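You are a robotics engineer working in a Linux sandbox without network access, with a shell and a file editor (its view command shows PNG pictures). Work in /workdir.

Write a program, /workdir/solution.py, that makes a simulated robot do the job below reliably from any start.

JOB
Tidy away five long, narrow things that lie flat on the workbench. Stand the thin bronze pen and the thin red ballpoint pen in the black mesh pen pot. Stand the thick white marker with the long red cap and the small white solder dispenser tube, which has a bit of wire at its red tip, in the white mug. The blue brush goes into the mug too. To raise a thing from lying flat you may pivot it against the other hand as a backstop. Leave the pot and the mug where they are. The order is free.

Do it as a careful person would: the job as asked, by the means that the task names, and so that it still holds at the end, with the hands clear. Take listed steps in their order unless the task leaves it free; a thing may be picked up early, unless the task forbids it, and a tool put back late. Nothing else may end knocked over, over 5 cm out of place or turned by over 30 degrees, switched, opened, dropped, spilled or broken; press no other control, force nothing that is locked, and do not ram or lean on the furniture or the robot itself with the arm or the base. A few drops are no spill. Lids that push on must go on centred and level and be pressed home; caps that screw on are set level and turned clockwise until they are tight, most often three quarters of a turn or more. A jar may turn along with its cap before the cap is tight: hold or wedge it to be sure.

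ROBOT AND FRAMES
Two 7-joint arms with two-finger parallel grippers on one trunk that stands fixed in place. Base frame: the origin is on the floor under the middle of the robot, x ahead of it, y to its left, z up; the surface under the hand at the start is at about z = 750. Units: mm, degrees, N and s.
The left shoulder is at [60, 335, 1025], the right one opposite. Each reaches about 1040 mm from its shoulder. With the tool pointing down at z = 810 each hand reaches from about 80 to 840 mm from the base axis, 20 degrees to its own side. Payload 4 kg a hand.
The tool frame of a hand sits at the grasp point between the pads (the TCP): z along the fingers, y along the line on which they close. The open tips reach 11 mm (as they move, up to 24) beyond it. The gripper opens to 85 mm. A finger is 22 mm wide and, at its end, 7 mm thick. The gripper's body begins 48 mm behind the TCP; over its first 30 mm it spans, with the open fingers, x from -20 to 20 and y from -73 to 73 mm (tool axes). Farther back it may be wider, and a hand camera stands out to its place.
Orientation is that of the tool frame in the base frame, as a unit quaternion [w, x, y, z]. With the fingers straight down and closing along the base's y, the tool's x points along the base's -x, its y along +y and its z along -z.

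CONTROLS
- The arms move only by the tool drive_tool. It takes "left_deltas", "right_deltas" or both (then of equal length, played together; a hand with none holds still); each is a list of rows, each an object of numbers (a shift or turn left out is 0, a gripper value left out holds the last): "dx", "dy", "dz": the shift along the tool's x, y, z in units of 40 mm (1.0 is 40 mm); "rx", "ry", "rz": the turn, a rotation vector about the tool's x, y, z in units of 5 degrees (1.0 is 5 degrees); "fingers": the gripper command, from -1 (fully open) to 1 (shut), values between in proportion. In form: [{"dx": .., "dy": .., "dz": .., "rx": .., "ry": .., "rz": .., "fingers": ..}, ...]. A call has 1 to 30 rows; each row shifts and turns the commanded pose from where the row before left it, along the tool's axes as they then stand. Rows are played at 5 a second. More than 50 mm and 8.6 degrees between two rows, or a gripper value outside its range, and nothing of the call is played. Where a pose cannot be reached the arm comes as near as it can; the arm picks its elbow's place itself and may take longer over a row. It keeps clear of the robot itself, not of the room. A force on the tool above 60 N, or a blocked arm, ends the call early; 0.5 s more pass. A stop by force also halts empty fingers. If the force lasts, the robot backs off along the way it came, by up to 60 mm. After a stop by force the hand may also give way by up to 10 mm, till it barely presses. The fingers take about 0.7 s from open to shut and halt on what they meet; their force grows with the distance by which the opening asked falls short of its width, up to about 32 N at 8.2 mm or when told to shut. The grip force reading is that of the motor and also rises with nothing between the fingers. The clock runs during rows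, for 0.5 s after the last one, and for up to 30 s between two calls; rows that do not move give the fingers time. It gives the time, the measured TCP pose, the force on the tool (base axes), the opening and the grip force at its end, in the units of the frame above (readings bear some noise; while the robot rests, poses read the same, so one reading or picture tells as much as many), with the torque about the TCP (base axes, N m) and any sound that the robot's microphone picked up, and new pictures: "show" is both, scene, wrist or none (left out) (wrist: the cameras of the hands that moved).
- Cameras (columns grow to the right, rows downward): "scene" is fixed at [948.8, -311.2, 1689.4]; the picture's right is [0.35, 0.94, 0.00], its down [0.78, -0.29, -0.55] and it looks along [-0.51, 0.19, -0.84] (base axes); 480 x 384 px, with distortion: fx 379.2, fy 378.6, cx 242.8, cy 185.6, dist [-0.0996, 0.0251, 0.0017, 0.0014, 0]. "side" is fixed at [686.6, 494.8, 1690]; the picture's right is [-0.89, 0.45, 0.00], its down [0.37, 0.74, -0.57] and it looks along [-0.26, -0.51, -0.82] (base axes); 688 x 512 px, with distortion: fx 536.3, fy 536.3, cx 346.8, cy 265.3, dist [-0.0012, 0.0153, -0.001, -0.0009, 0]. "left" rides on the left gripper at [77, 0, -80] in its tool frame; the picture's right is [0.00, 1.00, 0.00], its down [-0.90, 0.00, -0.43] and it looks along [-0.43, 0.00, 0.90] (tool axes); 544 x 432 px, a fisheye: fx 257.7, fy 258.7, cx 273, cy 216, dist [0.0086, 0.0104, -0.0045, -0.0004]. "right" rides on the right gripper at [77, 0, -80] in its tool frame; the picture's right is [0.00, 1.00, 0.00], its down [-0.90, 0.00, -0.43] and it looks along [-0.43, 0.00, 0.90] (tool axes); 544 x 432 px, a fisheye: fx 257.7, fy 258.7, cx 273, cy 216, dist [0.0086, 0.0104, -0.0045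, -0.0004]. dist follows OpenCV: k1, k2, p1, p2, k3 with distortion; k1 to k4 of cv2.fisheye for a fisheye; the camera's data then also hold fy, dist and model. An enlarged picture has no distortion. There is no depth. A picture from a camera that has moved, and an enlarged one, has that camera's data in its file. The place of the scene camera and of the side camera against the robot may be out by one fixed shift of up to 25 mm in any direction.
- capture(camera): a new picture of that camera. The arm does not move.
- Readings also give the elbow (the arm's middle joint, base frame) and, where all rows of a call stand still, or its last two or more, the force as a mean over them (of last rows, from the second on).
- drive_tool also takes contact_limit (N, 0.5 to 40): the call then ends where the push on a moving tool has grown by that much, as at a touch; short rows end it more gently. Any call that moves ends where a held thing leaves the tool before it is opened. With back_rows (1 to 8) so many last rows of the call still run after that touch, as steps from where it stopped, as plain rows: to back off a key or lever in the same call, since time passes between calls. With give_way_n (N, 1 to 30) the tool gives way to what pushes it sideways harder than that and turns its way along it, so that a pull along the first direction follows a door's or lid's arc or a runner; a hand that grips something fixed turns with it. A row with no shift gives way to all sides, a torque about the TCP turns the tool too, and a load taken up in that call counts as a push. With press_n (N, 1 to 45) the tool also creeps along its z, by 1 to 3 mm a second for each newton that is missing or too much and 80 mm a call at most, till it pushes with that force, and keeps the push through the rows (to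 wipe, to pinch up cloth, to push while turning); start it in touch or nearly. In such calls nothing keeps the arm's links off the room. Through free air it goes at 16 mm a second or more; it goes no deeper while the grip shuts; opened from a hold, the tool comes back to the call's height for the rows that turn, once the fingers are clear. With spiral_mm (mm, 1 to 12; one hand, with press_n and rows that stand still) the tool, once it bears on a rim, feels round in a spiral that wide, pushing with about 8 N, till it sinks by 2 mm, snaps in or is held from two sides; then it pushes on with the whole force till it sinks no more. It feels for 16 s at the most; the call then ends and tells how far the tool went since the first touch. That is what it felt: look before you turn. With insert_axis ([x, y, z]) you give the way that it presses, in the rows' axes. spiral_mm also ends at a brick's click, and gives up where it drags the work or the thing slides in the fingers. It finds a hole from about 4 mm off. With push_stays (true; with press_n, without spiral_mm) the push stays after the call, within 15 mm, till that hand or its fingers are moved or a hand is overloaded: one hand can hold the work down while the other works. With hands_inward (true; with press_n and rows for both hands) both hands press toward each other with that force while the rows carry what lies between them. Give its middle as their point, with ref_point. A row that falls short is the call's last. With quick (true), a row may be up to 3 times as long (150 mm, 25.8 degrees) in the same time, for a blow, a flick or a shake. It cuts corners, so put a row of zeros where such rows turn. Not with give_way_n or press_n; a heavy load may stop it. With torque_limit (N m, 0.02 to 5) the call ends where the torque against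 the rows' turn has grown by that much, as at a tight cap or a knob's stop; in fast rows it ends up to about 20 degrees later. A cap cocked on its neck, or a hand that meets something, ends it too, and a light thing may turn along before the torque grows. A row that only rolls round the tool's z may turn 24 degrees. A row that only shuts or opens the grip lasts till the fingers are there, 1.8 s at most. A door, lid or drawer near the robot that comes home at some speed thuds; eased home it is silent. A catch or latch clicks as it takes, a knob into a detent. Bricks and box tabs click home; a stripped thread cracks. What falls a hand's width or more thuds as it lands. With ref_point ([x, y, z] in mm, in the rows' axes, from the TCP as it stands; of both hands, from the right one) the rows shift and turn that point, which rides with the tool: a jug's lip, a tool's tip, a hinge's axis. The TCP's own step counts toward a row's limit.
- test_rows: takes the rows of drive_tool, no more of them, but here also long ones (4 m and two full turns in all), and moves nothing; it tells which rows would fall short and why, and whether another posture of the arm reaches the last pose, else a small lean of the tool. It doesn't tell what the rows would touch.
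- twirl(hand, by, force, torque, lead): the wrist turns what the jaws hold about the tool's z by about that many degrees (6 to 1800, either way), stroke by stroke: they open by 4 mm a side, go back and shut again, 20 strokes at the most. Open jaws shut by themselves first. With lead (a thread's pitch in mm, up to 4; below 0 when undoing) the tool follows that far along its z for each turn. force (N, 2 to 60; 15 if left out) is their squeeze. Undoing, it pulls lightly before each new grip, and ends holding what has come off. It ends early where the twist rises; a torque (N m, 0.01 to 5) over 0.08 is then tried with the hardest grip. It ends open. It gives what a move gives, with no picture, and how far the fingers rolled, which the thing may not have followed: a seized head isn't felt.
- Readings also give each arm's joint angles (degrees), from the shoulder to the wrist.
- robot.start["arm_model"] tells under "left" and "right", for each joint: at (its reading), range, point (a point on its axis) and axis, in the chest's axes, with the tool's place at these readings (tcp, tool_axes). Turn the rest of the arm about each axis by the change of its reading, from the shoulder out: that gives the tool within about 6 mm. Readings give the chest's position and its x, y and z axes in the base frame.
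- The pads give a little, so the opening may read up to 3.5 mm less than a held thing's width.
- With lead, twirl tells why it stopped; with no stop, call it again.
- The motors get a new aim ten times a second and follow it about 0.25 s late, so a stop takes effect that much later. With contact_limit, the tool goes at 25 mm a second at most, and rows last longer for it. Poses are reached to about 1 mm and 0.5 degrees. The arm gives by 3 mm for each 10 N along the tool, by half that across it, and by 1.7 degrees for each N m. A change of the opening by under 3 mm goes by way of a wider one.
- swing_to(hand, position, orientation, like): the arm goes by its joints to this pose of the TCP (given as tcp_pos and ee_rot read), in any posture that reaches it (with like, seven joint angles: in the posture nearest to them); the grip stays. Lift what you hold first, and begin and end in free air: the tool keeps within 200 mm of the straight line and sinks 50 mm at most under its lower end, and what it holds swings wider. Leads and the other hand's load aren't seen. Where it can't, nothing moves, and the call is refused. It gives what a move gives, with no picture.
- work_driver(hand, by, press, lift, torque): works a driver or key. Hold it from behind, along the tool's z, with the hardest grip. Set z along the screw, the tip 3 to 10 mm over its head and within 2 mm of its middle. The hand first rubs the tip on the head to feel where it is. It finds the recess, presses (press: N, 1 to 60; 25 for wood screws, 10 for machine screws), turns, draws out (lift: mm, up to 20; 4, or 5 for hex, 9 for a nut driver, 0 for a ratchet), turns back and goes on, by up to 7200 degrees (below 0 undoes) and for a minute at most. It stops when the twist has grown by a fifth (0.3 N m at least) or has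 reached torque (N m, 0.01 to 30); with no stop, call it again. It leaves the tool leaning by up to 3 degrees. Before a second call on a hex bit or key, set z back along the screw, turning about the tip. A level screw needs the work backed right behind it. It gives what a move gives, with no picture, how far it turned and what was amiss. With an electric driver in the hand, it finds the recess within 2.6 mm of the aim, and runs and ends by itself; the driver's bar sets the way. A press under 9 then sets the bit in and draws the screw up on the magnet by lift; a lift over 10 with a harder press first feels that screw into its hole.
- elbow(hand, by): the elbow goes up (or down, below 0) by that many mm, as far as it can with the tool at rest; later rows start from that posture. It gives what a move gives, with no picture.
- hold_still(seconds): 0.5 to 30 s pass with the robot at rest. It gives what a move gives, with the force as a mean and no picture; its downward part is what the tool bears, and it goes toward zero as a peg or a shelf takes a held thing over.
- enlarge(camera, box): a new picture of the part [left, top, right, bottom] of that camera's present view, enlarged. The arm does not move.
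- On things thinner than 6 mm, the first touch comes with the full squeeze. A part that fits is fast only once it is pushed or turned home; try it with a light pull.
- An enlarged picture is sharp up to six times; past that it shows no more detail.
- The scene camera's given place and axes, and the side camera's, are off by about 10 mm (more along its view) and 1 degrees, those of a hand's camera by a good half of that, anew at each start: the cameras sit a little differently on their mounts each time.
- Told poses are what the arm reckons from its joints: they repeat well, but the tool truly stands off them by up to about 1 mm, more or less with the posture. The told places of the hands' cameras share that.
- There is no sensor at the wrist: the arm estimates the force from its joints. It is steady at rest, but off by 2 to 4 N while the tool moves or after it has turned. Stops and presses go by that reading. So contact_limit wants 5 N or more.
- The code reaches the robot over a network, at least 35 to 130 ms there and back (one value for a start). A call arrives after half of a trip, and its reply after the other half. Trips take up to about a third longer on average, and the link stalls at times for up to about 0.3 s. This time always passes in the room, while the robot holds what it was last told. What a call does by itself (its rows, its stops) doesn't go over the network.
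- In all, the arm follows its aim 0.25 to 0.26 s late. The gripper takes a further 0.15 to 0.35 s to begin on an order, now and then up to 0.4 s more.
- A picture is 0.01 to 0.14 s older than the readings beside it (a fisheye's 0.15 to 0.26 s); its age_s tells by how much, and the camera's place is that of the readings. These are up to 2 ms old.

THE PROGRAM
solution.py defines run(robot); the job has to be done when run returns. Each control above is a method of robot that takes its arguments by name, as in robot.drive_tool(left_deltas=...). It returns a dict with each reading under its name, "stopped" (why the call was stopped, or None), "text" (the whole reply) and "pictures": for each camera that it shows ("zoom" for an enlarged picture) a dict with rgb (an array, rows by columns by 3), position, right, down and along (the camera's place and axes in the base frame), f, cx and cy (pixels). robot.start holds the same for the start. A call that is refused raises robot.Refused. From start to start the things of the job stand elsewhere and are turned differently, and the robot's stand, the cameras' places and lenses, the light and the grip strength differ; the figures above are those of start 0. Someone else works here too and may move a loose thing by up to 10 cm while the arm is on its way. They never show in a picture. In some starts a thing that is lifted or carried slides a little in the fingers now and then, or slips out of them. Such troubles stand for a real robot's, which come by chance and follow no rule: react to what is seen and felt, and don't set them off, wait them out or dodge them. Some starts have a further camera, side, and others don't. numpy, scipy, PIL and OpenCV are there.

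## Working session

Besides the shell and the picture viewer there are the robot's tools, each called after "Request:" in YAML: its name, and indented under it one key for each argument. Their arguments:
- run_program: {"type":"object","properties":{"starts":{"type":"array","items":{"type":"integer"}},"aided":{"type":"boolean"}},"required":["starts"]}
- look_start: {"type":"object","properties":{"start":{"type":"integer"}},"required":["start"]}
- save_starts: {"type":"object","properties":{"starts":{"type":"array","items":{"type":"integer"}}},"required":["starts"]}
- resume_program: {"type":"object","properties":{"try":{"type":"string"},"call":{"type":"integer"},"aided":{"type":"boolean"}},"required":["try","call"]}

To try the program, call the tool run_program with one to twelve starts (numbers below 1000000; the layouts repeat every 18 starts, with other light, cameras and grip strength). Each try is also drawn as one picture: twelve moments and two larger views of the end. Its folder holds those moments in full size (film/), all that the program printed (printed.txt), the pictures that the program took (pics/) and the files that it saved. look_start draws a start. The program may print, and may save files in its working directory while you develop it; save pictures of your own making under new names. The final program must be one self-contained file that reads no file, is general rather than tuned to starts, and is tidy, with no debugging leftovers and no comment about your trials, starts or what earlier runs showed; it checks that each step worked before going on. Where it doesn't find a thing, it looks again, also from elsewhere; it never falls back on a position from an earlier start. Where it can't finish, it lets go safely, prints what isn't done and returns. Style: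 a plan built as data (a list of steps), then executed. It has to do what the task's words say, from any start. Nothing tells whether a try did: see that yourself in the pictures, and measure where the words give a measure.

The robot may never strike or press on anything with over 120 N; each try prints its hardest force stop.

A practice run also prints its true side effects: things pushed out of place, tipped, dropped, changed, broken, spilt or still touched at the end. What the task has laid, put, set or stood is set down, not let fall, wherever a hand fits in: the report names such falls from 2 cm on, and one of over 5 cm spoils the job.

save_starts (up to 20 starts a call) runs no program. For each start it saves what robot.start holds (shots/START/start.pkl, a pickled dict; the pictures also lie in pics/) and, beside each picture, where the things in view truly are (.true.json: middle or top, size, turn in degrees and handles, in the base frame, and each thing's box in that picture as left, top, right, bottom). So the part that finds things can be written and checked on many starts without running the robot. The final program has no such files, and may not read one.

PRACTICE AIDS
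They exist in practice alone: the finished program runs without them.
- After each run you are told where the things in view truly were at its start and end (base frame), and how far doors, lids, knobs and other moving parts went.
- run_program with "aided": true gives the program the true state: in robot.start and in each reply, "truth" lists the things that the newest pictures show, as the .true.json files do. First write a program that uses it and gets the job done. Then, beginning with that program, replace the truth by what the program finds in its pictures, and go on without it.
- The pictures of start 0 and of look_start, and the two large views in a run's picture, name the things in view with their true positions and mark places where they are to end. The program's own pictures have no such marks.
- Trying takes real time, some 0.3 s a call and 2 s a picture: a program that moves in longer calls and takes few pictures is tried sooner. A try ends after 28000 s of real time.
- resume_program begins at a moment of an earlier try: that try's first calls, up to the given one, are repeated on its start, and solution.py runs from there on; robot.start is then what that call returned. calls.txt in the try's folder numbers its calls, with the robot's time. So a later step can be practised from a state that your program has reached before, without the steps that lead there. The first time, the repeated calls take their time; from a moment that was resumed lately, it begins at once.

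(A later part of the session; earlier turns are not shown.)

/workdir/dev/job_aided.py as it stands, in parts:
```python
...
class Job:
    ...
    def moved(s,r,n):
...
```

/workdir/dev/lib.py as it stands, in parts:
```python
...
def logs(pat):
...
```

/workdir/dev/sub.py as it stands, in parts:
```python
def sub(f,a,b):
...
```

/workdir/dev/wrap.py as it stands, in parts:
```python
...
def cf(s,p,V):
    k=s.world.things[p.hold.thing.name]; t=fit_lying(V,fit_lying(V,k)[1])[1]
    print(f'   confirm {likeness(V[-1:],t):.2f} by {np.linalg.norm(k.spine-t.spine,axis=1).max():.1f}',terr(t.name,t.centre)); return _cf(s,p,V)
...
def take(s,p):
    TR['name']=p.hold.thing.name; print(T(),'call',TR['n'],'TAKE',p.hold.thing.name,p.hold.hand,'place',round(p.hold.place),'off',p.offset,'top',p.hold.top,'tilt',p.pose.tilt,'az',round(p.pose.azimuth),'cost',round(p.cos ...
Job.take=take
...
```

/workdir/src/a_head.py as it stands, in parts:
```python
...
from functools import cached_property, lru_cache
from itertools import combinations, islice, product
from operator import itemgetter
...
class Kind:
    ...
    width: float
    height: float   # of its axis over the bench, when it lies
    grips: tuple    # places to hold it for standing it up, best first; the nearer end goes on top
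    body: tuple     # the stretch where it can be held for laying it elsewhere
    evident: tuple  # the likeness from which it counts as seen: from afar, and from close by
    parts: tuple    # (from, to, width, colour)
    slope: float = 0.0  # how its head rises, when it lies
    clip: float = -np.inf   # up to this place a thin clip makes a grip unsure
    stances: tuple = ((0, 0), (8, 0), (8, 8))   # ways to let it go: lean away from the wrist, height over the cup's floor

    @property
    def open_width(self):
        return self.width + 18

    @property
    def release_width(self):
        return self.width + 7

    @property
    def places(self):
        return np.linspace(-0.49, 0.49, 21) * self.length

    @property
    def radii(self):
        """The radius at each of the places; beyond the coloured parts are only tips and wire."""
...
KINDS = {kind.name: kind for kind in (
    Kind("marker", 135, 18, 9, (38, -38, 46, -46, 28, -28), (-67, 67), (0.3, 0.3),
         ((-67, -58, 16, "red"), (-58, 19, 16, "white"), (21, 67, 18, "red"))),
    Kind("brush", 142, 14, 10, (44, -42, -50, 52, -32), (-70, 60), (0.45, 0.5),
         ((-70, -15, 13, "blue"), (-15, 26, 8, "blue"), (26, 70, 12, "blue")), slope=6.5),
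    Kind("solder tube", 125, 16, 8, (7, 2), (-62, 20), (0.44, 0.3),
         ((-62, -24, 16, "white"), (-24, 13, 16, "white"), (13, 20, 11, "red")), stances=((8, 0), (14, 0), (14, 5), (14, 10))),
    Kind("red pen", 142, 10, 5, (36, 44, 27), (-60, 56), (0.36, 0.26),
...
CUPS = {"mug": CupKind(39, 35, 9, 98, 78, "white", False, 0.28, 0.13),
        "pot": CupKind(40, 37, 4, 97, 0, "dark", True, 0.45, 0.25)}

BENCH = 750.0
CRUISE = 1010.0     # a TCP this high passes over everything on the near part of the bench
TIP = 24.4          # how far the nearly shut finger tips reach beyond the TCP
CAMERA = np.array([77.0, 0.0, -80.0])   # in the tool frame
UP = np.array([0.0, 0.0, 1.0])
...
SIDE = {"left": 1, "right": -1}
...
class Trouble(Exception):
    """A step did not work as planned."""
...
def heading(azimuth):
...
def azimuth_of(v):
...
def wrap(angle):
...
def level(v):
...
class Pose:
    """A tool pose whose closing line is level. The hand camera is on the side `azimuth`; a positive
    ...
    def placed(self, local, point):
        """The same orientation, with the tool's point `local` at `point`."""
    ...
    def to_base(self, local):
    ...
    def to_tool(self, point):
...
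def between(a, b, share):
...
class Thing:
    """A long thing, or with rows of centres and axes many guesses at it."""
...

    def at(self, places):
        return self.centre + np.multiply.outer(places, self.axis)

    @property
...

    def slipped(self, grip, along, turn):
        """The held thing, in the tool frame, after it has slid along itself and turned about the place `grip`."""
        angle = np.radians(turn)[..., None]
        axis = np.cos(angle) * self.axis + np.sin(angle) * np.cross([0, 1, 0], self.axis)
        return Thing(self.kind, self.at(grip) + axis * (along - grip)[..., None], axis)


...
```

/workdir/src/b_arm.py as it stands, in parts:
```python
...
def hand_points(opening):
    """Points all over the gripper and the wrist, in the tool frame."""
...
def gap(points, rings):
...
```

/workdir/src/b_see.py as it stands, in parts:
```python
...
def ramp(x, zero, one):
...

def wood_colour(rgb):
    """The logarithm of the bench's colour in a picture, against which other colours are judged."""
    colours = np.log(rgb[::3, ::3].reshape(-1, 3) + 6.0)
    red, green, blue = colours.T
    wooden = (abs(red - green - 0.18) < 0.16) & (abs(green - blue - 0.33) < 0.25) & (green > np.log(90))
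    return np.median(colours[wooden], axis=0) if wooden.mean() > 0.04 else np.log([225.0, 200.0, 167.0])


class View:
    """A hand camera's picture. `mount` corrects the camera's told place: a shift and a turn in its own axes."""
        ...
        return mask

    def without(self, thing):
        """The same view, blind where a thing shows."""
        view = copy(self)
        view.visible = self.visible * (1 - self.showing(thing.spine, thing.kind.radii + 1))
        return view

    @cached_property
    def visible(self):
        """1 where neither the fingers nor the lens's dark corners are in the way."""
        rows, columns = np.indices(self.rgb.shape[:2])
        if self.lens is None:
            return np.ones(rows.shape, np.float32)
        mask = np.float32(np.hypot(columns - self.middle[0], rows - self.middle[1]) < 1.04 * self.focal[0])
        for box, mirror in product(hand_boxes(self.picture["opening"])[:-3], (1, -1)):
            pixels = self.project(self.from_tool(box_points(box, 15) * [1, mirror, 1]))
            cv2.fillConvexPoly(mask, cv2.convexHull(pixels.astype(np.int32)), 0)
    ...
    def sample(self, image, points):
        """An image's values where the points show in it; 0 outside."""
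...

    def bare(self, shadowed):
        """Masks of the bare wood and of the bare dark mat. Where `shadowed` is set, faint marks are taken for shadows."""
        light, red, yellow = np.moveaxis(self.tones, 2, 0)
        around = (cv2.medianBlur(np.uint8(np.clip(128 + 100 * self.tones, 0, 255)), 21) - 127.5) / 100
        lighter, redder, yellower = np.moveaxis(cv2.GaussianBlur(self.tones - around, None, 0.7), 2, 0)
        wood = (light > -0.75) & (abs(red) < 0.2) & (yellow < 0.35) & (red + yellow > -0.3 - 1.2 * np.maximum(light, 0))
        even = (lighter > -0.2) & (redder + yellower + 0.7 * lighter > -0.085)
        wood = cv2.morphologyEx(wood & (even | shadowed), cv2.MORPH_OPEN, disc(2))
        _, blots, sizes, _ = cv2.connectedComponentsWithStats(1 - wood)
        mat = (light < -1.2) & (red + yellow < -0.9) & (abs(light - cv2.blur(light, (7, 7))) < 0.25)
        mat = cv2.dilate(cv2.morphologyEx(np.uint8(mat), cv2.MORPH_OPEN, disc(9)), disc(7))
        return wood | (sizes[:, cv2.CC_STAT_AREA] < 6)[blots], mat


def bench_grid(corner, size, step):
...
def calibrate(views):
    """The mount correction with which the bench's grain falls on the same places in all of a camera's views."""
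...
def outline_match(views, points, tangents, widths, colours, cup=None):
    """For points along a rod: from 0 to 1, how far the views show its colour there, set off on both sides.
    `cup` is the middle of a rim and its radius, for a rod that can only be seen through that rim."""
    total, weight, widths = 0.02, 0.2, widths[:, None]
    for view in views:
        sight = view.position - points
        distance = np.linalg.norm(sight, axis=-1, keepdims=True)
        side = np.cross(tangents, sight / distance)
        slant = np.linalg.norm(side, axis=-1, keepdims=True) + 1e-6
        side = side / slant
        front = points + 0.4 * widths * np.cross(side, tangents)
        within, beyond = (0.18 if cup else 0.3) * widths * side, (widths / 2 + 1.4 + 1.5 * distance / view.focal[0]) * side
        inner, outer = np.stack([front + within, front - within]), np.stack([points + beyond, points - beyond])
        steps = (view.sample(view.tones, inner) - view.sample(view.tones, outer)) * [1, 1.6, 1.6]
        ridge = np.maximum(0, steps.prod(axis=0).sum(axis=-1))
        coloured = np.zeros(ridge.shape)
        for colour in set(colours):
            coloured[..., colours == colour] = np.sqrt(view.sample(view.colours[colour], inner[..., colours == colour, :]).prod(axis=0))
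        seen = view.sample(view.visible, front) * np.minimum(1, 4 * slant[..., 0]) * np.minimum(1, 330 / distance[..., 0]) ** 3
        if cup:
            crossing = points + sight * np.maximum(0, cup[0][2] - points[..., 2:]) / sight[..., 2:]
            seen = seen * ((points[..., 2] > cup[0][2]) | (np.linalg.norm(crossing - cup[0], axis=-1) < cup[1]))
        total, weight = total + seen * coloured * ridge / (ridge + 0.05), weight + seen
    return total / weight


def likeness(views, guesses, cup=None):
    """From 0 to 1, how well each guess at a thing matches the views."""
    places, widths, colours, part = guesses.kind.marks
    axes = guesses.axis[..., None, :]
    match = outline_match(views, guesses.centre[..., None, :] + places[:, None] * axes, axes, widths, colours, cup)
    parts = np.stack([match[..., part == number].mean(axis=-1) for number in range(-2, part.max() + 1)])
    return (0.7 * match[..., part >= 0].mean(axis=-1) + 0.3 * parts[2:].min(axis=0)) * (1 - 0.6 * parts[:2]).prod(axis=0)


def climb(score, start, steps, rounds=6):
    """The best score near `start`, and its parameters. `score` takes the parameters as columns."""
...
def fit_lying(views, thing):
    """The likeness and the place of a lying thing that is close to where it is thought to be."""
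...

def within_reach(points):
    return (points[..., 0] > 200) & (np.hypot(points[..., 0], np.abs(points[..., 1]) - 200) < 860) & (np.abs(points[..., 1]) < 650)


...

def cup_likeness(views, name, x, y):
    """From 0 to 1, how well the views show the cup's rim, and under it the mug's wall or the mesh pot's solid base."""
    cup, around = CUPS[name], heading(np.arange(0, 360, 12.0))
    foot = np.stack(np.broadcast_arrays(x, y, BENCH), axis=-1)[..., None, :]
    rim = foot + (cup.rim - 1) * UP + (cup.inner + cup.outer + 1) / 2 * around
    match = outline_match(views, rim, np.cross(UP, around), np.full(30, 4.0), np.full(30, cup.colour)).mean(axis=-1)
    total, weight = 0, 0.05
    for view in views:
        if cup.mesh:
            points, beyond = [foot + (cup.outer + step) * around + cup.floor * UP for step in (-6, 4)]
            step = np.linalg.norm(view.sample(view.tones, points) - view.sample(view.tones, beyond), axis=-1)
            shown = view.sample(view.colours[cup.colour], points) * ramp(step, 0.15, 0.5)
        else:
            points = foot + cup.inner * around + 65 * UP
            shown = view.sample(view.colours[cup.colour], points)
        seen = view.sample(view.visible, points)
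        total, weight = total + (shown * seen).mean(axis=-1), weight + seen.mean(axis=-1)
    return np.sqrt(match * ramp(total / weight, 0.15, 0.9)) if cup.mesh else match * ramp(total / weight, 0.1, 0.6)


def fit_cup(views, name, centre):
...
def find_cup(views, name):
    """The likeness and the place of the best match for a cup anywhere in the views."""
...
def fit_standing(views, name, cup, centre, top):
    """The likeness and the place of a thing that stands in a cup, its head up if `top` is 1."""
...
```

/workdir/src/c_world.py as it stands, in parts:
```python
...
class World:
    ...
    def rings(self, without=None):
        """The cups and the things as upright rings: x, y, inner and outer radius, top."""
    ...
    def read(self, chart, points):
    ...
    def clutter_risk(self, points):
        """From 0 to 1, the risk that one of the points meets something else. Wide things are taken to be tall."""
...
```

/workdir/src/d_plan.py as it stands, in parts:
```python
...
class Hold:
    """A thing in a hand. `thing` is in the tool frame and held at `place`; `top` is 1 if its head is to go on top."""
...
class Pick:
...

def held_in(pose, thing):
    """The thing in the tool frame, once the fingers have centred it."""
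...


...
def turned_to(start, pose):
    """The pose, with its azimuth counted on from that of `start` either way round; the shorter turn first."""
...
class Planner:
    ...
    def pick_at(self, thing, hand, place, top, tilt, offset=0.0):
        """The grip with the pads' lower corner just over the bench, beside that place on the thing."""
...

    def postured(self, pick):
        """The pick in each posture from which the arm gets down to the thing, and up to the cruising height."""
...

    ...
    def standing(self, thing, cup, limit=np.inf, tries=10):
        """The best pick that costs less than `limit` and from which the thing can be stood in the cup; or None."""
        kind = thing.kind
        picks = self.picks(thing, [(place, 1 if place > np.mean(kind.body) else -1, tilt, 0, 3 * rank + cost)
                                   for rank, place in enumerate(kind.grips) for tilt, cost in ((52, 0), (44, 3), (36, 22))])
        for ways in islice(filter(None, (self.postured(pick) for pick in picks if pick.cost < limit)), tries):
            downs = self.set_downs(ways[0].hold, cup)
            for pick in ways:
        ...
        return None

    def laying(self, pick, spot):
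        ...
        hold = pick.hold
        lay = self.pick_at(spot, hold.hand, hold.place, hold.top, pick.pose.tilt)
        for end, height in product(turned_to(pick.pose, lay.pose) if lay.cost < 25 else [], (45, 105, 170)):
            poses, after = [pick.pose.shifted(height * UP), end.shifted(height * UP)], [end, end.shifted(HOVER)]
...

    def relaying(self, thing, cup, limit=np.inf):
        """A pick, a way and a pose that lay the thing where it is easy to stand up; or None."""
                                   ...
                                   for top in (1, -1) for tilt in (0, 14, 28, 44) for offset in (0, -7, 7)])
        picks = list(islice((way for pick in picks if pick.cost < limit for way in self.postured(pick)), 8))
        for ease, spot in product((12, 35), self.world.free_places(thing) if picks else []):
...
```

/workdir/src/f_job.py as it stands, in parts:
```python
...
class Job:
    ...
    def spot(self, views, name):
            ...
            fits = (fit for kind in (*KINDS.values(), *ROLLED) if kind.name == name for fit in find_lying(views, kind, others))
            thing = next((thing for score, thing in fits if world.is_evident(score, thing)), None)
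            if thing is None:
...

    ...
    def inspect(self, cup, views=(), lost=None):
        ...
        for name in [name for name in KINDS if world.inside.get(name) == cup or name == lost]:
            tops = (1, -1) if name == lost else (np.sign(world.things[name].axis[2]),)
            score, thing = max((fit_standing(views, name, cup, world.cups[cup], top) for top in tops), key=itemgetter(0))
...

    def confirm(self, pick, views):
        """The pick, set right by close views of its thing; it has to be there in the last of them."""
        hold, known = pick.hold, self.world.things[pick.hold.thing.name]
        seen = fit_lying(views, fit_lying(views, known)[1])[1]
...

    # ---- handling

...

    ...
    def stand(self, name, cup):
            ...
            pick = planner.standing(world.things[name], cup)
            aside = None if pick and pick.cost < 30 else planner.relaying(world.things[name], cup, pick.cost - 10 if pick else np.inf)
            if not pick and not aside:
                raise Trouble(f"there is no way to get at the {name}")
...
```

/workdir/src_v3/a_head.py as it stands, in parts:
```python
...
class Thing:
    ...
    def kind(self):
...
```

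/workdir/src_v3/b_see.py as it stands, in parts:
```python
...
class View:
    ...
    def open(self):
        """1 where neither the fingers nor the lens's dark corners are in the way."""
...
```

View /workdir/v/a.png

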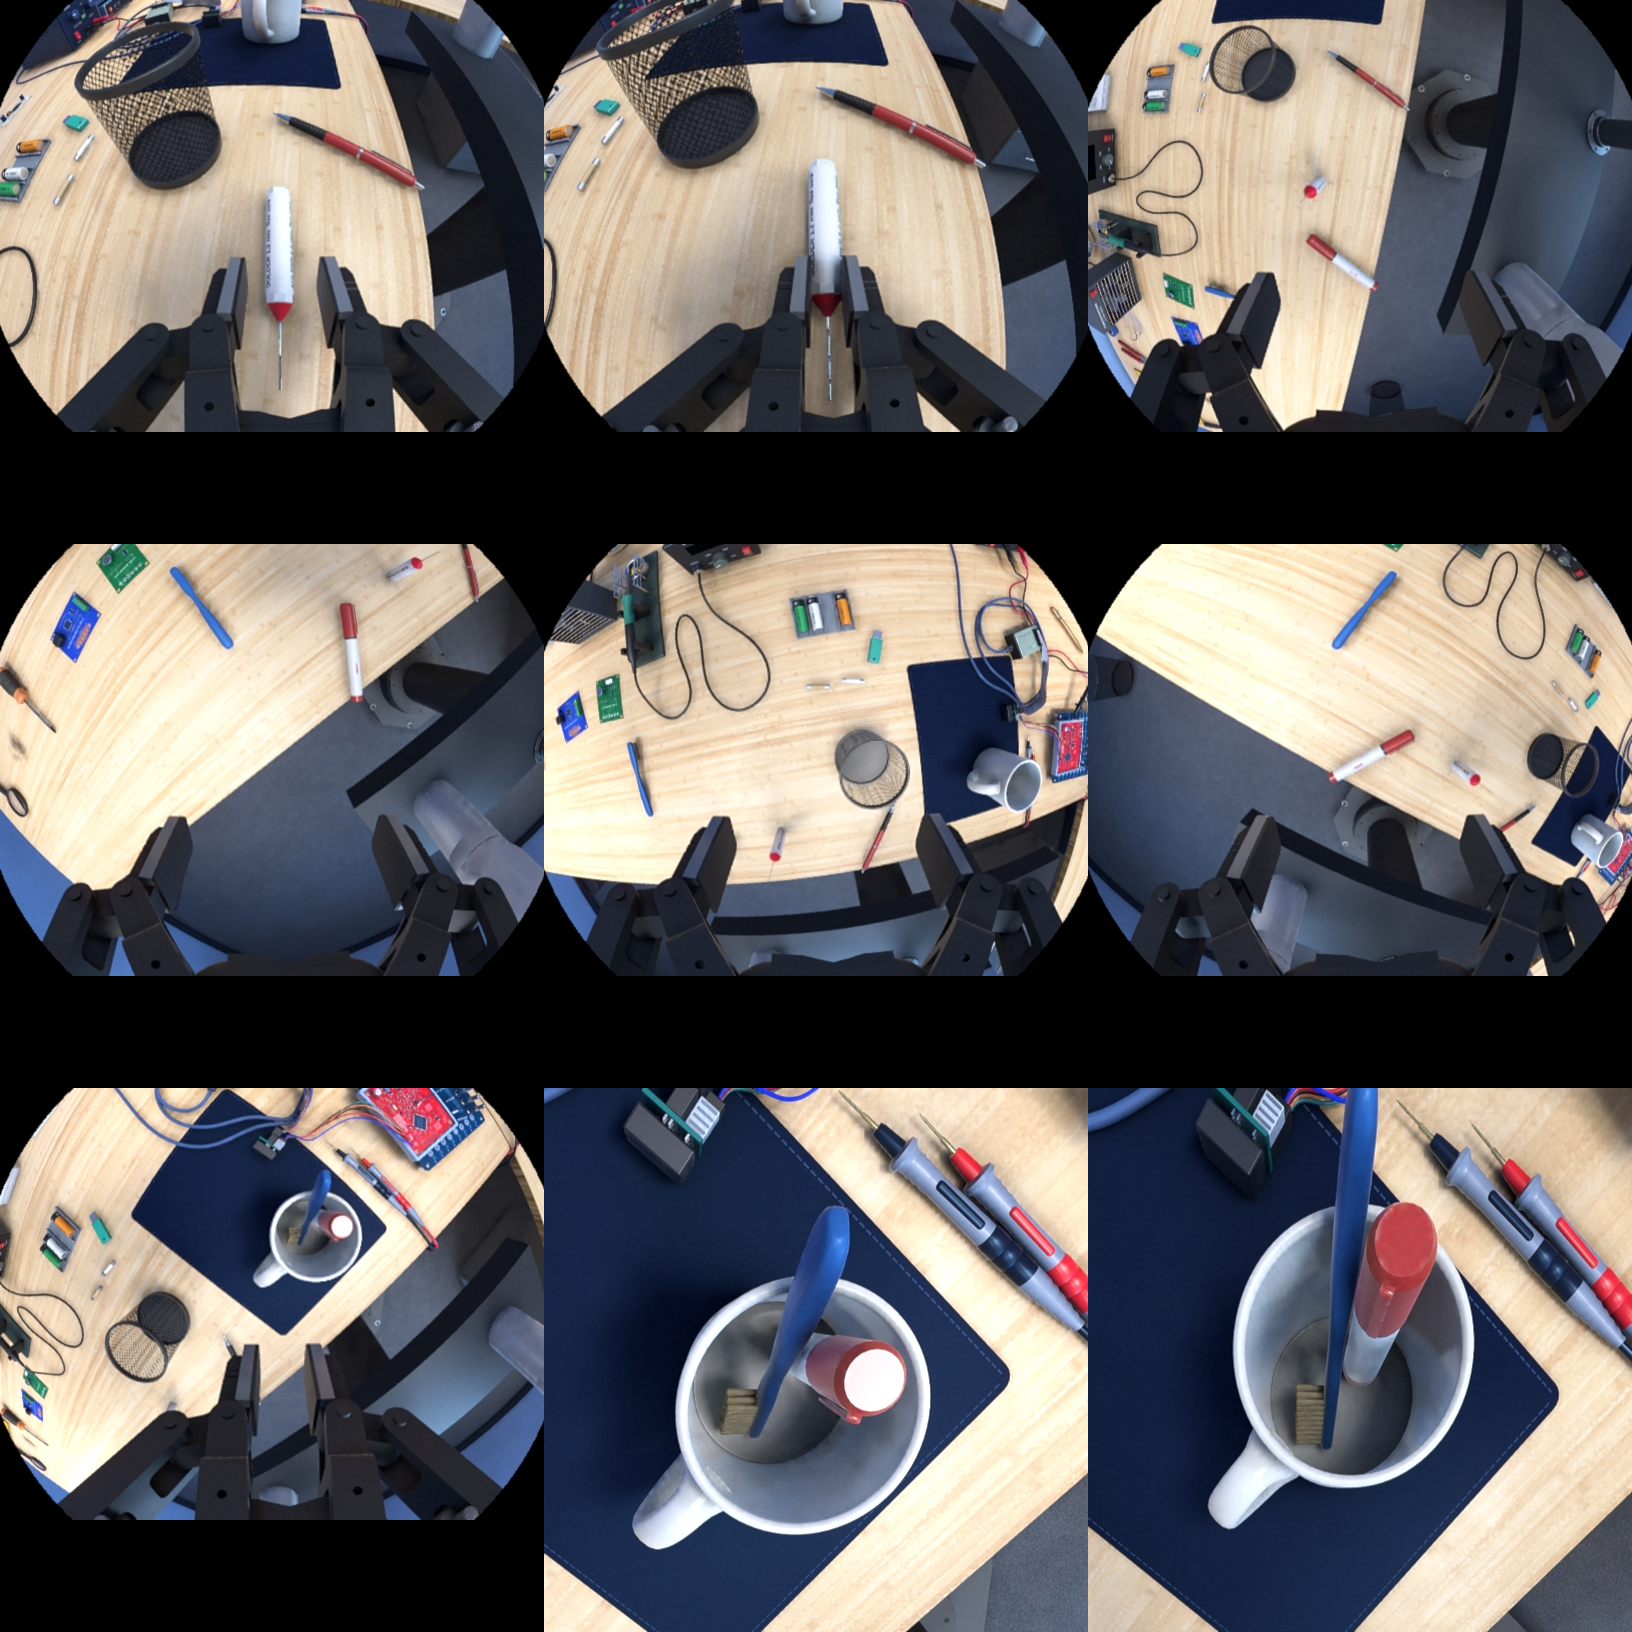

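```bash
cd /workdir; cat dev/sub.py; cat build.sh; cat dev/truthworld.py; cat runs/016_start103/pics/140_left.json; echo; cat runs/016_start103/pics/196_zoom.json; echo; ls -d runs/01[0-4]*/log.pkl | wc -l; grep -n "colours\[" src/*.py | cut -c1-170; grep -n "fit_lying\|offset" src/*.py | cut -c1-150
```

```text
def sub(f,a,b):
    f='/workdir/'+(f if '/' in f else 'src/'+f); s=open(f).read(); assert s.count(a)==1,(f,a,s.count(a)); open(f,'w').write(s.replace(a,b))
def between(f,a,b,new):
    f='/workdir/'+(f if '/' in f else 'src/'+f); s=open(f).read(); assert s.count(a)==1,(f,a,s.count(a)); i=s.index(a); j=s.index(b,i+1) if b else len(s); open(f,'w').write(s[:i]+new+s[j:])
#!/bin/bash
cd /workdir; cat src/a_head.py src/b_arm.py src/b_see.py src/c_world.py src/d_plan.py src/e_hands.py src/f_job.py > final.py
if [ "$1" = final ]; then cp final.py solution.py; else cat final.py dev/wrap.py $2 > solution.py; fi
python -c "import ast;ast.parse(open('solution.py').read())"
NAMES={"solder tube":"solder wire dispenser","marker":"marker pen","brush":"antistatic brush","red pen":"pen","bronze pen":"bronze pen","mug":"mug","pot":"pen pot"}
def from_truth(world,T):
    T={t['name']:t for t in T}
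    for n,tn in NAMES.items():
        t=T.get(tn)
        if t is None: continue
        c=np.array(t['centre'])
        if n=='mug': world.cups[n]=level(c-19*heading(t['yaw']))
        elif n=='pot': world.cups[n]=level(c)
        elif n not in world.inside and c[2]<775:
            az=t['yaw']+(90 if n in('solder tube','bronze pen') else 0)
            world.things[n]=lying(KINDS[n],c[0],c[1],az)
def load_truth(s):
    import glob,json
    T=[]
    for f in glob.glob(f'/workdir/shots/{s}/pics/*.true.json'): T+=json.load(open(f))['things']
    return T
{"position": [380.8, 125.0, 1121.3], "right": [-0.9848, -0.1735, -0.0034], "down": [-0.1663, 0.9386, 0.3023], "along": [-0.0493, 0.2983, -0.9532], "f": 257.7, "cx": 273.0, "cy": 216.0, "fy": 258.7, "dist": [0.0086, 0.0104, -0.0045, -0.0004], "model": "fisheye", "age_s": 0.199}
{"position": [516.4, -167.8, 1071.4], "right": [-0.1741, -0.9848, -0.0017], "down": [-0.9109, 0.1603, 0.3801], "along": [-0.374, 0.0678, -0.925], "f": 712.6, "cx": 226.9, "cy": 457.0, "age_s": 0.184}
20
src/b_see.py:16:    return np.median(colours[wooden], axis=0) if wooden.mean() > 0.04 else np.log([225.0, 200.0, 167.0])
src/b_see.py:172:            coloured[..., colours == colour] = np.sqrt(view.sample(view.colours[colour], inner[..., colours == colour, :]).prod(axis=0))
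src/b_see.py:231:        shade, tones = view.sample(view.colours[key] * view.visible, grid), view.sample(view.tones, grid)
src/b_see.py:240:        for place, colour in zip(places[part >= 0][::2], colours[::2]):
src/b_see.py:241:            scores = scores * (0.25 + view.sample(view.colours[colour], centres + place * heading(azimuths)))
src/b_see.py:265:            shown = view.sample(view.colours[cup.colour], points) * ramp(step, 0.15, 0.5)
src/b_see.py:268:            shown = view.sample(view.colours[cup.colour], points)
src/b_see.py:286:        ringed = cv2.filter2D(view.sample(view.colours[cup.colour] * view.visible, grid), -1, kernel) * within_reach(grid)
src/b_see.py:319:        shown = sum(view.sample(view.colours[colour] * view.visible, crown).mean(axis=0) for view in views)
src/b_see.py:210:def fit_lying(views, thing):
src/b_see.py:246:            thing = fit_lying([view], lying(kind, *guess))[1]
src/b_see.py:250:    fits = [fit_lying(views, lying(kind, *guess)) for guess in guesses]
src/d_plan.py:29:    offset: float   # of the open fingers, to one side of the thing
src/d_plan.py:99:    def pick_at(self, thing, hand, place, top, tilt, offset=0.0):
src/d_plan.py:102:        pose = Pose(corner, azimuth_of(-top * thing.axis), tilt).placed(np.array([-11.0, offset, TIP]), corner)
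src/d_plan.py:106:        return Pick(Hold(hand, held_in(pose, thing), place, top), pose, cost + 2 * abs(offset), offset)
src/d_plan.py:109:        """Grips that are clear and in reach, the best first, from (place, top, tilt, offset, cost) choices."""
src/d_plan.py:229:        picks = self.picks(thing, [(place + 8 * top, top, tilt, offset, cost + tilt / 4) for place, cost in places
src/d_plan.py:230:                                   for top in (1, -1) for tilt in (0, 14, 28, 44) for offset in (0, -7, 7)])
src/f_job.py:125:        seen = fit_lying(views, fit_lying(views, known)[1])[1]
src/f_job.py:129:        better = self.planner.pick_at(seen, hold.hand, hold.place, hold.top, pick.pose.tilt, pick.offset)
```

```bash
cd /workdir; cat > dev/e1.py <<'E'
exec(open('dev/sub.py').read())
# ---- head
sub('a_head.py','''    stances: tuple =''','''    ends: tuple = ()    # the ways up in which it can stand on the bench by itself; 1 is head up
    stances: tuple =''')
sub('a_head.py','''    @property
    def places(self):''','''    @property
    def tops(self):
        """For each of the grips, 1 if the head goes on top and -1 if the tail does."""
        return [1 if place > np.mean(self.body) else -1 for place in self.grips]

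    @property
    def places(self):''')
sub('a_head.py','''(-58, 19, 16, "white"), (21, 67, 18, "red"))),''','''(-58, 19, 16, "white"), (21, 67, 18, "red")), ends=(1, -1)),''')
sub('a_head.py','''(13, 20, 11, "red")), stances=((8, 0), (14, 0), (14, 5), (14, 10))),''','''(13, 20, 11, "red")), ends=(1,),
         stances=((8, 0), (14, 0), (14, 5), (14, 10))),''')
sub('a_head.py','''BENCH = 750.0
''','''# Each colour as ramps over a pixel's tones: the tone, the value at which it fails and the one at which it passes.
COLOURS = {
    "red": [("red", 0.05, 0.35), ("yellow", 0.08, -0.08)],
    "blue": [("red", -0.25, -0.45), ("yellow", -0.38, -0.55), ("light", -2.0, -1.5)],
    "white": [("warm", -0.1, -0.27), ("warm", -1.0, -0.7), ("red", 0.15, 0), ("light", -1.6, -0.7)],
    "dark": [("light", -0.1, -0.5), ("red", 0.3, 0.15), ("warm", -1.1, -0.8)],
    "black": [("light", -0.45, -0.95), ("red", 0.4, 0.15), ("warm", -1.3, -0.9)],
    "bristle": [("warm", -0.5, -0.3), ("red", 0.15, 0), ("light", 0.1, -0.15)],
    "bronze": [("warm", -0.15, 0.05), ("yellow", -0.14, -0.02), ("red", 0.6, 0.4), ("light", 0.15, -0.15)]}

BENCH = 750.0
''')
sub('a_head.py','''    def at(self, places):
        return self.centre + np.multiply.outer(places, self.axis)
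''','''    @property
    def is_upright(self):
        return abs(self.axis[2]) > 0.9

    def at(self, places):
        return self.centre + np.multiply.outer(places, self.axis)
''')
sub('a_head.py','''    def slipped(self, grip''','''    def moved(self, x, y, turn):
        """The thing after it has been shifted and turned on the bench."""
        axis = self.axis * UP + np.hypot(*self.axis[:2]) * heading(azimuth_of(self.axis) + turn)
        return Thing(self.kind, self.centre + np.stack([x, y, 0 * x], axis=-1), axis)

    def slipped(self, grip''')
sub('a_head.py','from itertools import combinations,','from itertools import chain, combinations,')
# ---- seeing
sub('b_see.py','''def wood_colour(rgb):''','''def passes_for(colour, tones):
    """From 0 to 1, how well tones pass for a colour."""
    light, red, yellow = np.moveaxis(tones, -1, 0)
    named = {"light": light, "red": red, "yellow": yellow, "warm": red + yellow}
    return np.prod([ramp(named[tone], zero, one) for tone, zero, one in COLOURS[colour]], axis=0)


def wood_colour(rgb):''')
between('b_see.py','''    @cached_property
    def colours(self):''','''    def bare(self''','''    def shade(self, colour, points):
        """From 0 to 1, how well a colour shows at the points."""
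        return passes_for(colour, self.sample(self.tones, points)) * self.sample(self.visible, points)

''')
sub('b_see.py','''        inner, outer = np.stack([front + within, front - within]), np.stack([points + beyond, points - beyond])
        steps = (view.sample(view.tones, inner) - view.sample(view.tones, outer)) * [1, 1.6, 1.6]
        ridge = np.maximum(0, steps.prod(axis=0).sum(axis=-1))
''','''        inner, outer = [view.sample(view.tones, np.stack([middle + off, middle - off])) for middle, off in ((front, within), (points, beyond))]
        ridge = np.maximum(0, ((inner - outer) * [1, 1.6, 1.6]).prod(axis=0).sum(axis=-1))
''')
sub('b_see.py','view.sample(view.colours[colour], inner[..., colours == colour, :])','passes_for(colour, inner[..., colours == colour, :])')
sub('b_see.py','''    """From 0 to 1, how well each guess at a thing matches the views."""
''','''    """From 0 to 1, how well each guess at a thing matches the views. Many guesses are taken in halves, to spare memory."""
    if guesses.centre.size > 2000:
        halves = zip(np.array_split(guesses.centre, 2), np.array_split(guesses.axis, 2))
        return np.concatenate([likeness(views, Thing(guesses.kind, *half), cup) for half in halves])
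''')
between('b_see.py','def fit_lying(','def within_reach','''def refit(views, thing):
    """The likeness and the place of a thing on the bench that is close to where it is thought to be."""
    score, best = climb(lambda *move: likeness(views, thing.moved(*move)), (0, 0, 0), (2.5, 2.5, 2.5))
    return score, thing.moved(*best)


''')
sub('b_see.py','fit_lying([view]','refit([view]'); sub('b_see.py','[fit_lying(views','[refit(views')
sub('b_see.py','view.sample(view.colours[key] * view.visible, grid)','view.shade(key, grid)')
sub('b_see.py','view.sample(view.colours[colour], centres + place * heading(azimuths))','view.shade(colour, centres + place * heading(azimuths))')
sub('b_see.py','''def cup_likeness(''','''def find_upright(views, kind, cups):
    """The likeness and the place of the best matches for a thing that stands on its end on the bench, outside the cups."""
    feet = bench_grid((200, -650), (860, 1300), 3.0)
    feet = feet[np.all([within_reach(feet)] + [np.linalg.norm(level(feet - centre), axis=-1) > 45 for centre in cups], axis=0)]
    for top in kind.ends:
        first, last, _, colour = kind.parts[-1 if top > 0 else 0]
        centres = feet + kind.length / 2 * UP
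        votes = sum(view.shade(colour, centres + top * (first + last) / 2 * UP) for view in views)
        centres = centres[np.argsort(-votes)[:5000]]
        best = likeness(views, Thing(kind, centres, np.broadcast_to(top * UP, centres.shape))).argmax()
        yield refit(views, Thing(kind, centres[best], top * UP))


def cup_likeness(''')
sub('b_see.py','view.sample(view.colours[cup.colour], points) * ramp(step','view.shade(cup.colour, points) * ramp(step')
sub('b_see.py','shown = view.sample(view.colours[cup.colour], points)\n','shown = view.shade(cup.colour, points)\n')
sub('b_see.py','''        seen = view.sample(view.visible, points)
        total, weight = total + (shown * seen).mean(axis=-1), weight + seen.mean(axis=-1)''','''        total, weight = total + shown.mean(axis=-1), weight + view.sample(view.visible, points).mean(axis=-1)''')
sub('b_see.py','view.sample(view.colours[cup.colour] * view.visible, grid)','view.shade(cup.colour, grid)')
sub('b_see.py','view.sample(view.colours[colour] * view.visible, crown)','view.shade(colour, crown)')
# ---- planning
sub('d_plan.py','''    offset: float   # of the open fingers, to one side of the thing
''','')
sub('d_plan.py','''def held_in(pose, thing):''','''def lying_grip(thing, place, top, tilt, offset=0.0):
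    """The pose with the pads' lower corner just over the bench, beside a place on a lying thing, or by `offset` to one side."""
    corner = level(thing.at(place)) + (BENCH + 0.8) * UP
    return Pose(corner, azimuth_of(-top * thing.axis), tilt).placed(np.array([-11.0, offset, TIP]), corner)


def upright_grip(thing, place, azimuth):
    """The like grip a quarter turn on, for a thing that stands on its end."""
    corner = thing.at(place) - (thing.kind.height + 2) * heading(azimuth)
    return Pose(corner, azimuth, -38).placed(np.array([-11.0, 0, TIP]), corner)


def held_in(pose, thing):''')
between('d_plan.py','    def pick_at(','    def postured(','''    def grip_cost(self, thing, pose):
        """How tight the room is for the open hand at a thing."""
        points = pose.to_base(hand_points(thing.kind.open_width))
        clear = gap(points, self.world.rings(without=thing.name))
        return np.inf if clear < 2 else 2 * max(0, 14 - clear) + 8 * max(0, 5 - clear) + 100 * self.world.clutter_risk(points)

    def picks(self, thing, choices):
        """Grips that are clear and in reach, the best first, from (place, top, pose, cost) choices."""
        found = []
        for place, top, pose, cost in choices:
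            cost += self.grip_cost(thing, pose) + 10 * sum(np.linalg.norm(failed.p - pose.p) < 6 for failed in self.failed)
            for hand, side in SIDE.items():
                across = max(0, -side * thing.centre[1])
                if np.isfinite(cost) and across < 260:
                    found.append(Pick(Hold(hand, held_in(pose, thing), place, top), pose, cost + across / 15))
        return sorted(found, key=lambda pick: pick.cost)

''')
between('d_plan.py','''        kind = thing.kind
        picks = self.picks(thing, [(place, 1 if''','        for ways in islice(filter','''        choices = []
        for rank, (place, top) in enumerate(zip(thing.kind.grips, thing.kind.tops)):
            if not thing.is_upright:
                choices += [(place, top, lying_grip(thing, place, top, tilt), 3 * rank + cost) for tilt, cost in ((52, 0), (44, 3), (36, 22))]
            elif top * thing.axis[2] > 0:
                choices += [(place, top, upright_grip(thing, place, azimuth), 3 * rank) for azimuth in range(-180, 180, 30)]
        picks = self.picks(thing, choices)
''')
sub('d_plan.py','''        lay = self.pick_at(spot, hold.hand, hold.place, hold.top, pick.pose.tilt)
        for end, height in product(turned_to(pick.pose, lay.pose) if lay.cost < 25 else [], (45, 105, 170)):''','''        lay = lying_grip(spot, hold.place, hold.top, pick.pose.tilt)
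        for end, height in product(turned_to(pick.pose, lay) if self.grip_cost(spot, lay) < 25 else [], (45, 105, 170)):''')
between('d_plan.py','        picks = self.picks(thing, [(place + 8 * top','        picks = list(islice(','''        picks = self.picks(thing, [(place + 8 * top, top, lying_grip(thing, place + 8 * top, top, tilt, offset), cost + tilt / 4 + 2 * abs(offset))
                                   for place, cost in places for top in (1, -1) for tilt in (0, 14, 28, 44) for offset in (0, -7, 7)])
''')
# ---- job
between('f_job.py','        hold, known = pick.hold, self.world.things','    # ---- handling','''        known = self.world.things[pick.hold.thing.name]
        seen = refit(views, refit(views, known)[1])[1]
        if likeness(views[-1:], seen) < known.kind.evident[1] or np.linalg.norm(seen.spine - known.spine, axis=1).max() > 16:
            raise Trouble(f"the {known.name} is not where it was")
        self.world.things[known.name] = seen
        turned = replace(pick.pose, azimuth=pick.pose.azimuth + np.degrees(np.arcsin(np.cross(known.axis, seen.axis)[2])))
        return replace(pick, pose=turned.placed(pick.pose.to_tool(known.centre), seen.centre))

''')
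sub('f_job.py','''            thing = next((thing for score, thing in fits if''','''            fits = chain(find_upright(views, KINDS[name], world.cups.values()), fits)
            thing = next((thing for score, thing in fits if''')
sub('f_job.py','''            aside = None if pick and pick.cost < 30 else planner.relaying(world.things[name], cup, pick.cost - 10 if pick else np.inf)
''','''            handy = world.things[name].is_upright or (pick and pick.cost < 30)
            aside = None if handy else planner.relaying(world.things[name], cup, pick.cost - 10 if pick else np.inf)
''')
sub('f_job.py','tops = (1, -1) if name == lost','tops = set(KINDS[name].tops) if name == lost')
sub('dev/wrap.py','fit_lying(V,fit_lying(V,k)[1])[1]','refit(V,refit(V,k)[1])[1]'); sub('dev/wrap.py',"'off',p.offset,","")
E
python dev/e1.py && cat >> dev/lib.py <<'E'
def final_views(d,opening=85):
    """views of a run without log: number -> picture"""
    out={}; cam=None
    for f in sorted(glob.glob(d+'/pics/*.json')):
        n,c=os.path.basename(f)[:-5].split('_'); n=int(n)
        if n==0 or 'true' in c: continue
        pic=json.load(open(f)); pic['rgb']=cv2.imread(f[:-4]+'png')[...,::-1].copy(); pic['position']=np.array(pic['position'])
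        if c!='zoom':
            cam=c; r,dn,al=[np.array(pic[k]) for k in('right','down','along')]
            tool=np.column_stack([-0.902*dn-0.431*al,r,-0.431*dn+0.902*al]); tcp=pic['position']-tool@CAMERA
        pic.update(tool=tool,tcp=tcp,opening=opening,cam=cam,zoom=c=='zoom'); out[n]=pic
    return out
E
cat > dev/t51.py <<'E'
exec(open('dev/lib.py').read())
P=final_views('runs/016_start103'); N=sorted(P)
M={'right':calibrate([View(P[n],np.zeros(6)) for n in N[:3]]),'left':calibrate([View(P[n],np.zeros(6)) for n in N[3:7]])}; print(M)
def V(a,b): return [View(P[n],M[P[n]['cam']]) for n in N if a<=n<=b]
cups={c:find_cup(V(140,165),c)[1] for c in CUPS}; print(cups)
for a,b in((6,34),(84,109),(140,165),(140,191),(232,256)):
    W=V(a,b); t=time.time()
    for n in('solder tube','marker'): print(a,n,[(round(s,2),t.centre,t.axis[2]) for s,t in find_upright(W,KINDS[n],cups.values())])
    print('   t',time.time()-t)
for a,b in((195,204),(293,303),(335,344),(515,524)):
    W=V(a,b)
    for n in('marker','brush','solder tube'):
        for top in(1,-1):
            s,t=fit_standing(W,n,'mug',cups['mug'],top); print(a,n,top,round(s,2),end=' | ')
            if s>.25 and top==1 or s>.25 and n=='brush': keep=t
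        if (n=='marker' and a>200) or (n=='brush' and a>300): W=[v.without(keep) for v in W]
    print()
E
export OMP_NUM_THREADS=1; timeout 550 python dev/t51.py & timeout 550 python dev/t50.py > /tmp/t50.txt; wait; cat /tmp/t50.txt
```

```text
{'right': array([ 3.9,  0. , -5.6, -0. ,  0.4, -0.3]), 'left': array([-3. , -2.4,  6.5,  0.3,  0.4, -0.2])}
{'mug': array([ 472.8, -167.6,    0. ]), 'pot': array([534.5,  54.5,   0. ])}
6 solder tube [(0.25, array([492.8, 137.8, 812.5]), np.float64(1.0))]
6 marker [(0.14, array([ 479. , -360.9,  817.5]), np.float64(1.0)), (0.17, array([ 479.3, -101. ,  817.5]), np.float64(-1.0))]
   t 6.491687774658203
84 solder tube [(0.2, array([ 466.6, -361.9,  812.5]), np.float64(1.0))]
84 marker [(0.14, array([ 519.2, -436.5,  817.5]), np.float64(1.0)), (0.17, array([ 480.2, -102.1,  817.5]), np.float64(-1.0))]
   t 6.191076755523682
140 solder tube [(0.46, array([434.5, 199.7, 812.5]), np.float64(1.0))]
140 marker [(0.24, array([434.3, 198.9, 817.5]), np.float64(1.0)), (0.18, array([ 491.5, -359.9,  817.5]), np.float64(-1.0))]
   t 5.803239107131958
140 solder tube [(0.39, array([435.2, 197.9, 812.5]), np.float64(1.0))]
140 marker [(0.26, array([434.4, 197.8, 817.5]), np.float64(1.0)), (0.17, array([ 449.2, -360.1,  817.5]), np.float64(-1.0))]
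   t 11.831938982009888
232 solder tube [(0.44, array([434.7, 199.7, 812.5]), np.float64(1.0))]
232 marker [(0.24, array([434.6, 198.7, 817.5]), np.float64(1.0)), (0.19, array([ 491.4, -360.2,  817.5]), np.float64(-1.0))]
   t 5.949415445327759
195 marker 1 0.0 | 195 marker -1 0.0 | 195 brush 1 0.05 | 195 brush -1 0.04 | 195 solder tube 1 0.0 | 195 solder tube -1 0.38 | 
293 marker 1 0.25 | 293 marker -1 0.22 | base 95
log 164
calibrate            kept      3 peak     45 t 2.2
find_cup             kept     24 peak     41 t 2.7
find_cup             kept      0 peak     13 t 2.9
find marker          kept      0 peak     14 t 8.0
find brush           kept      0 peak     19 t 8.1
find solder tube     kept      0 peak     14 t 7.3
find red pen         kept      0 peak     14 t 7.8
find bronze pen      kept      0 peak     19 t 8.5
chart                kept      8 peak     47 t 1.6
standing             kept      0 peak      1 t 2.1
relaying             kept      0 peak      4 t 22.4
[(432, 544, 3), (544, 544, 3), (432, 544, 3), (544, 544, 3), (432, 544, 3), (544, 544, 3)]
fit_cup              kept     25 peak     43 t 0.5
fit_standing         kept      0 peak     12 t 5.7
fit_standing         kept      0 peak     10 t 5.1
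fit_standing         kept      0 peak     14 t 6.4
max 255Traceback (most recent call last):
  File "/workdir/dev/t51.py", line 16, in <module>
    if (n=='marker' and a>200) or (n=='brush' and a>300): W=[v.without(keep) for v in W]
                                                                       ^^^^
NameError: name 'keep' is not defined
```

```bash
cd /workdir; cat dev/t34.py; ls -d runs/01[0-4]*/log.pkl | tr '\n' ' '; df -h . | tail -1
```

```text
exec(open('dev/lib.py').read())
# every re-survey: what would be accepted, and the best wrong match on formerly bare wood
for name,L in logs(sys.argv[1]):
    T=[j for j,e in enumerate(L) if e['tag']=='tour']; groups=[]
    for j in T:
        if groups and groups[-1][-1]==j-1: groups[-1].append(j)
        else: groups.append([j])
    w=world_at(L,groups[0][-1]+1)
    for g in groups[1:][-int(sys.argv[2]):]:
        V=[L[j]['view'] for j in g[:6]]; tw=TW(sum((L[j]['truth'] for j in g[:6]),[])); out=[]
        for k in (*KINDS.values(),*ROLLED):
            others=[t for n,t in tw.things.items() if n!=k.name]; u=tw.things.get(k.name)
            F=find_lying(V,k,others); good=[s for s,t in F if u is not None and np.linalg.norm(t.centre-u.centre)<20]
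            F2=find_lying(V,k,list(tw.things.values())); bad=[(s/(k.evident[0]*(.7 if likeness(w.first_views,t)<s/3 else 1)),s,t) for s,t in F2]
            b=max(bad,key=itemgetter(0),default=None)
            out.append(f"{k.name[:5]} {max(good,default=0):.2f}/"+(f"{b[0]:.2f}"+(f"@{b[2].centre[:2].round()}" if b[0]>.85 else '') if b else '-'))
        print(name[4:],L[g[0]]['call'],'brush' in tw.things and tw.things['brush'].centre[:2],*out,flush=True)
runs/010_start4/log.pkl runs/011_start11/log.pkl runs/011_start13/log.pkl runs/011_start14/log.pkl runs/011_start16/log.pkl runs/011_start17/log.pkl runs/011_start19/log.pkl runs/012_start12/log.pkl runs/012_start2/log.pkl runs/012_start6/log.pkl runs/012_start8/log.pkl runs/013_start20/log.pkl runs/013_start21/log.pkl runs/013_start23/log.pkl runs/014_start36/log.pkl runs/014_start37/log.pkl runs/014_start39/log.pkl runs/014_start42/log.pkl runs/014_start43/log.pkl runs/014_start44/log.pkl /dev/vda        252G  4.9G   77G   7% /
```

```bash
cd /workdir; cat > dev/t52.py <<'E'
exec(open('dev/lib.py').read())
import types
O=types.ModuleType('old'); sys.modules['old']=O
for f in ('a_head','b_arm','b_see'): exec(compile(open(f'src_v4/{f}.py').read(),f,'exec'),O.__dict__)
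R={}
def note(k,a,b,d=0): R.setdefault(k,[]).append((a,b,d))
for name,L in logs(sys.argv[1]):
    for e in L: e['old']=O.View(e['pic'],e['view'].mount)
    def both(E): return [O.View(e['pic'],e['view'].mount) for e in E],[View(e['pic'],e['view'].mount) for e in E]
    A,B=both(L[:7]); e=[e for e in L if e['tag']!='tour'][0]
    for c,ce in e['cups'].items():
        (a,p),(b,q)=O.fit_cup(A,c,ce),fit_cup(B,c,ce); note('tour '+c,a,b,np.linalg.norm(p-q))
    for n,(ce,ax) in e['things'].items():
        (a,p),(b,q)=O.fit_lying(A,O.Thing(O.KINDS[n],ce,ax)),refit(B,Thing(KINDS[n],ce,ax)); note('tour '+n,a,b,np.abs(p.spine-q.spine).max())
    for e in L:
        if e['tag']=='confirm':
            A,B=both([e]); n=e['name']; ce,ax=e['things'][n]
            if abs(ce[2]-750-KINDS[n].height)>.1: continue
            (a,p),(b,q)=O.fit_lying(A,O.Thing(O.KINDS[n],ce,ax)),refit(B,Thing(KINDS[n],ce,ax))
            if a>.2: note('confirm '+n,a,b,np.abs(p.spine-q.spine).max())
        if e['tag']=='lower_into' and e['pic']['tcp'][2]>900:
            A,B=both([e]); c='pot' if 'pen' in e['name'] else 'mug'
            (a,p),(b,q)=O.fit_cup(A,c,e['cups'][c]),fit_cup(B,c,e['cups'][c]); note('over '+c,a,b,np.linalg.norm(p-q))
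for k in sorted(R):
    r=np.array(R[k]); print(f'{k:22s} n {len(r):3d} old min {r[:,0].min():.2f} mean {r[:,0].mean():.2f} new min {r[:,1].min():.2f} mean {r[:,1].mean():.2f} diff {(r[:,1]-r[:,0]).min():.2f}..{(r[:,1]-r[:,0]).max():.2f} moved {np.median(r[:,2]):.1f} {r[:,2].max():.1f}')
E
export OMP_NUM_THREADS=1; timeout 570 python dev/t52.py 'runs/01[012]*' > /tmp/a.txt & timeout 570 python dev/t52.py 'runs/01[34]*' > /tmp/b.txt; wait; cat /tmp/a.txt /tmp/b.txt
```

```text
confirm bronze pen     n  48 old min 0.34 mean 0.52 new min 0.34 mean 0.52 diff -0.00..0.01 moved 0.2 4.4
confirm brush          n  26 old min 0.75 mean 0.77 new min 0.75 mean 0.77 diff -0.00..0.01 moved 0.7 5.6
confirm marker         n  27 old min 0.63 mean 0.69 new min 0.63 mean 0.70 diff 0.00..0.02 moved 0.3 1.3
confirm red pen        n  31 old min 0.45 mean 0.73 new min 0.45 mean 0.73 diff -0.01..0.02 moved 0.4 3.9
confirm solder tube    n  49 old min 0.44 mean 0.64 new min 0.44 mean 0.65 diff -0.00..0.03 moved 0.4 2.1
over mug               n  29 old min 0.37 mean 0.55 new min 0.37 mean 0.55 diff -0.00..0.01 moved 0.0 0.3
over pot               n  23 old min 0.00 mean 0.66 new min 0.00 mean 0.67 diff -0.00..0.01 moved 0.1 2.2
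tour bronze pen        n  11 old min 0.50 mean 0.58 new min 0.50 mean 0.59 diff 0.00..0.01 moved 0.0 0.6
tour brush             n  11 old min 0.52 mean 0.66 new min 0.51 mean 0.68 diff -0.01..0.05 moved 0.4 3.2
tour marker            n  11 old min 0.58 mean 0.67 new min 0.59 mean 0.68 diff 0.00..0.02 moved 0.3 0.7
tour mug               n  11 old min 0.46 mean 0.59 new min 0.46 mean 0.59 diff 0.00..0.00 moved 0.0 0.2
tour pot               n  11 old min 0.63 mean 0.68 new min 0.63 mean 0.69 diff 0.00..0.02 moved 0.2 0.9
tour red pen           n  11 old min 0.41 mean 0.65 new min 0.41 mean 0.67 diff -0.01..0.03 moved 0.7 1.3
tour solder tube       n  11 old min 0.61 mean 0.67 new min 0.61 mean 0.68 diff 0.00..0.01 moved 0.0 1.0
confirm bronze pen     n  40 old min 0.33 mean 0.54 new min 0.33 mean 0.54 diff -0.01..0.03 moved 0.2 4.2
confirm brush          n  22 old min 0.77 mean 0.78 new min 0.77 mean 0.78 diff -0.00..0.02 moved 0.4 4.6
confirm marker         n  19 old min 0.63 mean 0.68 new min 0.64 mean 0.69 diff 0.00..0.02 moved 0.6 2.4
confirm red pen        n  22 old min 0.69 mean 0.75 new min 0.69 mean 0.75 diff 0.00..0.01 moved 0.3 1.3
confirm solder tube    n  35 old min 0.47 mean 0.68 new min 0.47 mean 0.69 diff 0.00..0.02 moved 0.5 1.8
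over mug               n  30 old min 0.40 mean 0.57 new min 0.40 mean 0.57 diff -0.00..0.01 moved 0.0 0.5
over pot               n  16 old min 0.57 mean 0.73 new min 0.59 mean 0.74 diff 0.00..0.02 moved 0.2 3.0
tour bronze pen        n   9 old min 0.51 mean 0.58 new min 0.51 mean 0.59 diff 0.00..0.01 moved 0.2 0.8
tour brush             n   9 old min 0.67 mean 0.72 new min 0.69 mean 0.74 diff -0.00..0.03 moved 0.8 3.7
tour marker            n   9 old min 0.60 mean 0.64 new min 0.60 mean 0.64 diff 0.00..0.01 moved 0.5 1.1
tour mug               n   9 old min 0.53 mean 0.62 new min 0.53 mean 0.62 diff 0.00..0.00 moved 0.0 0.3
tour pot               n   9 old min 0.58 mean 0.65 new min 0.60 mean 0.66 diff 0.01..0.01 moved 0.3 0.5
tour red pen           n   9 old min 0.55 mean 0.62 new min 0.56 mean 0.65 diff 0.00..0.04 moved 0.3 0.8
tour solder tube       n   9 old min 0.56 mean 0.64 new min 0.56 mean 0.64 diff 0.00..0.01 moved 0.5 1.2
```

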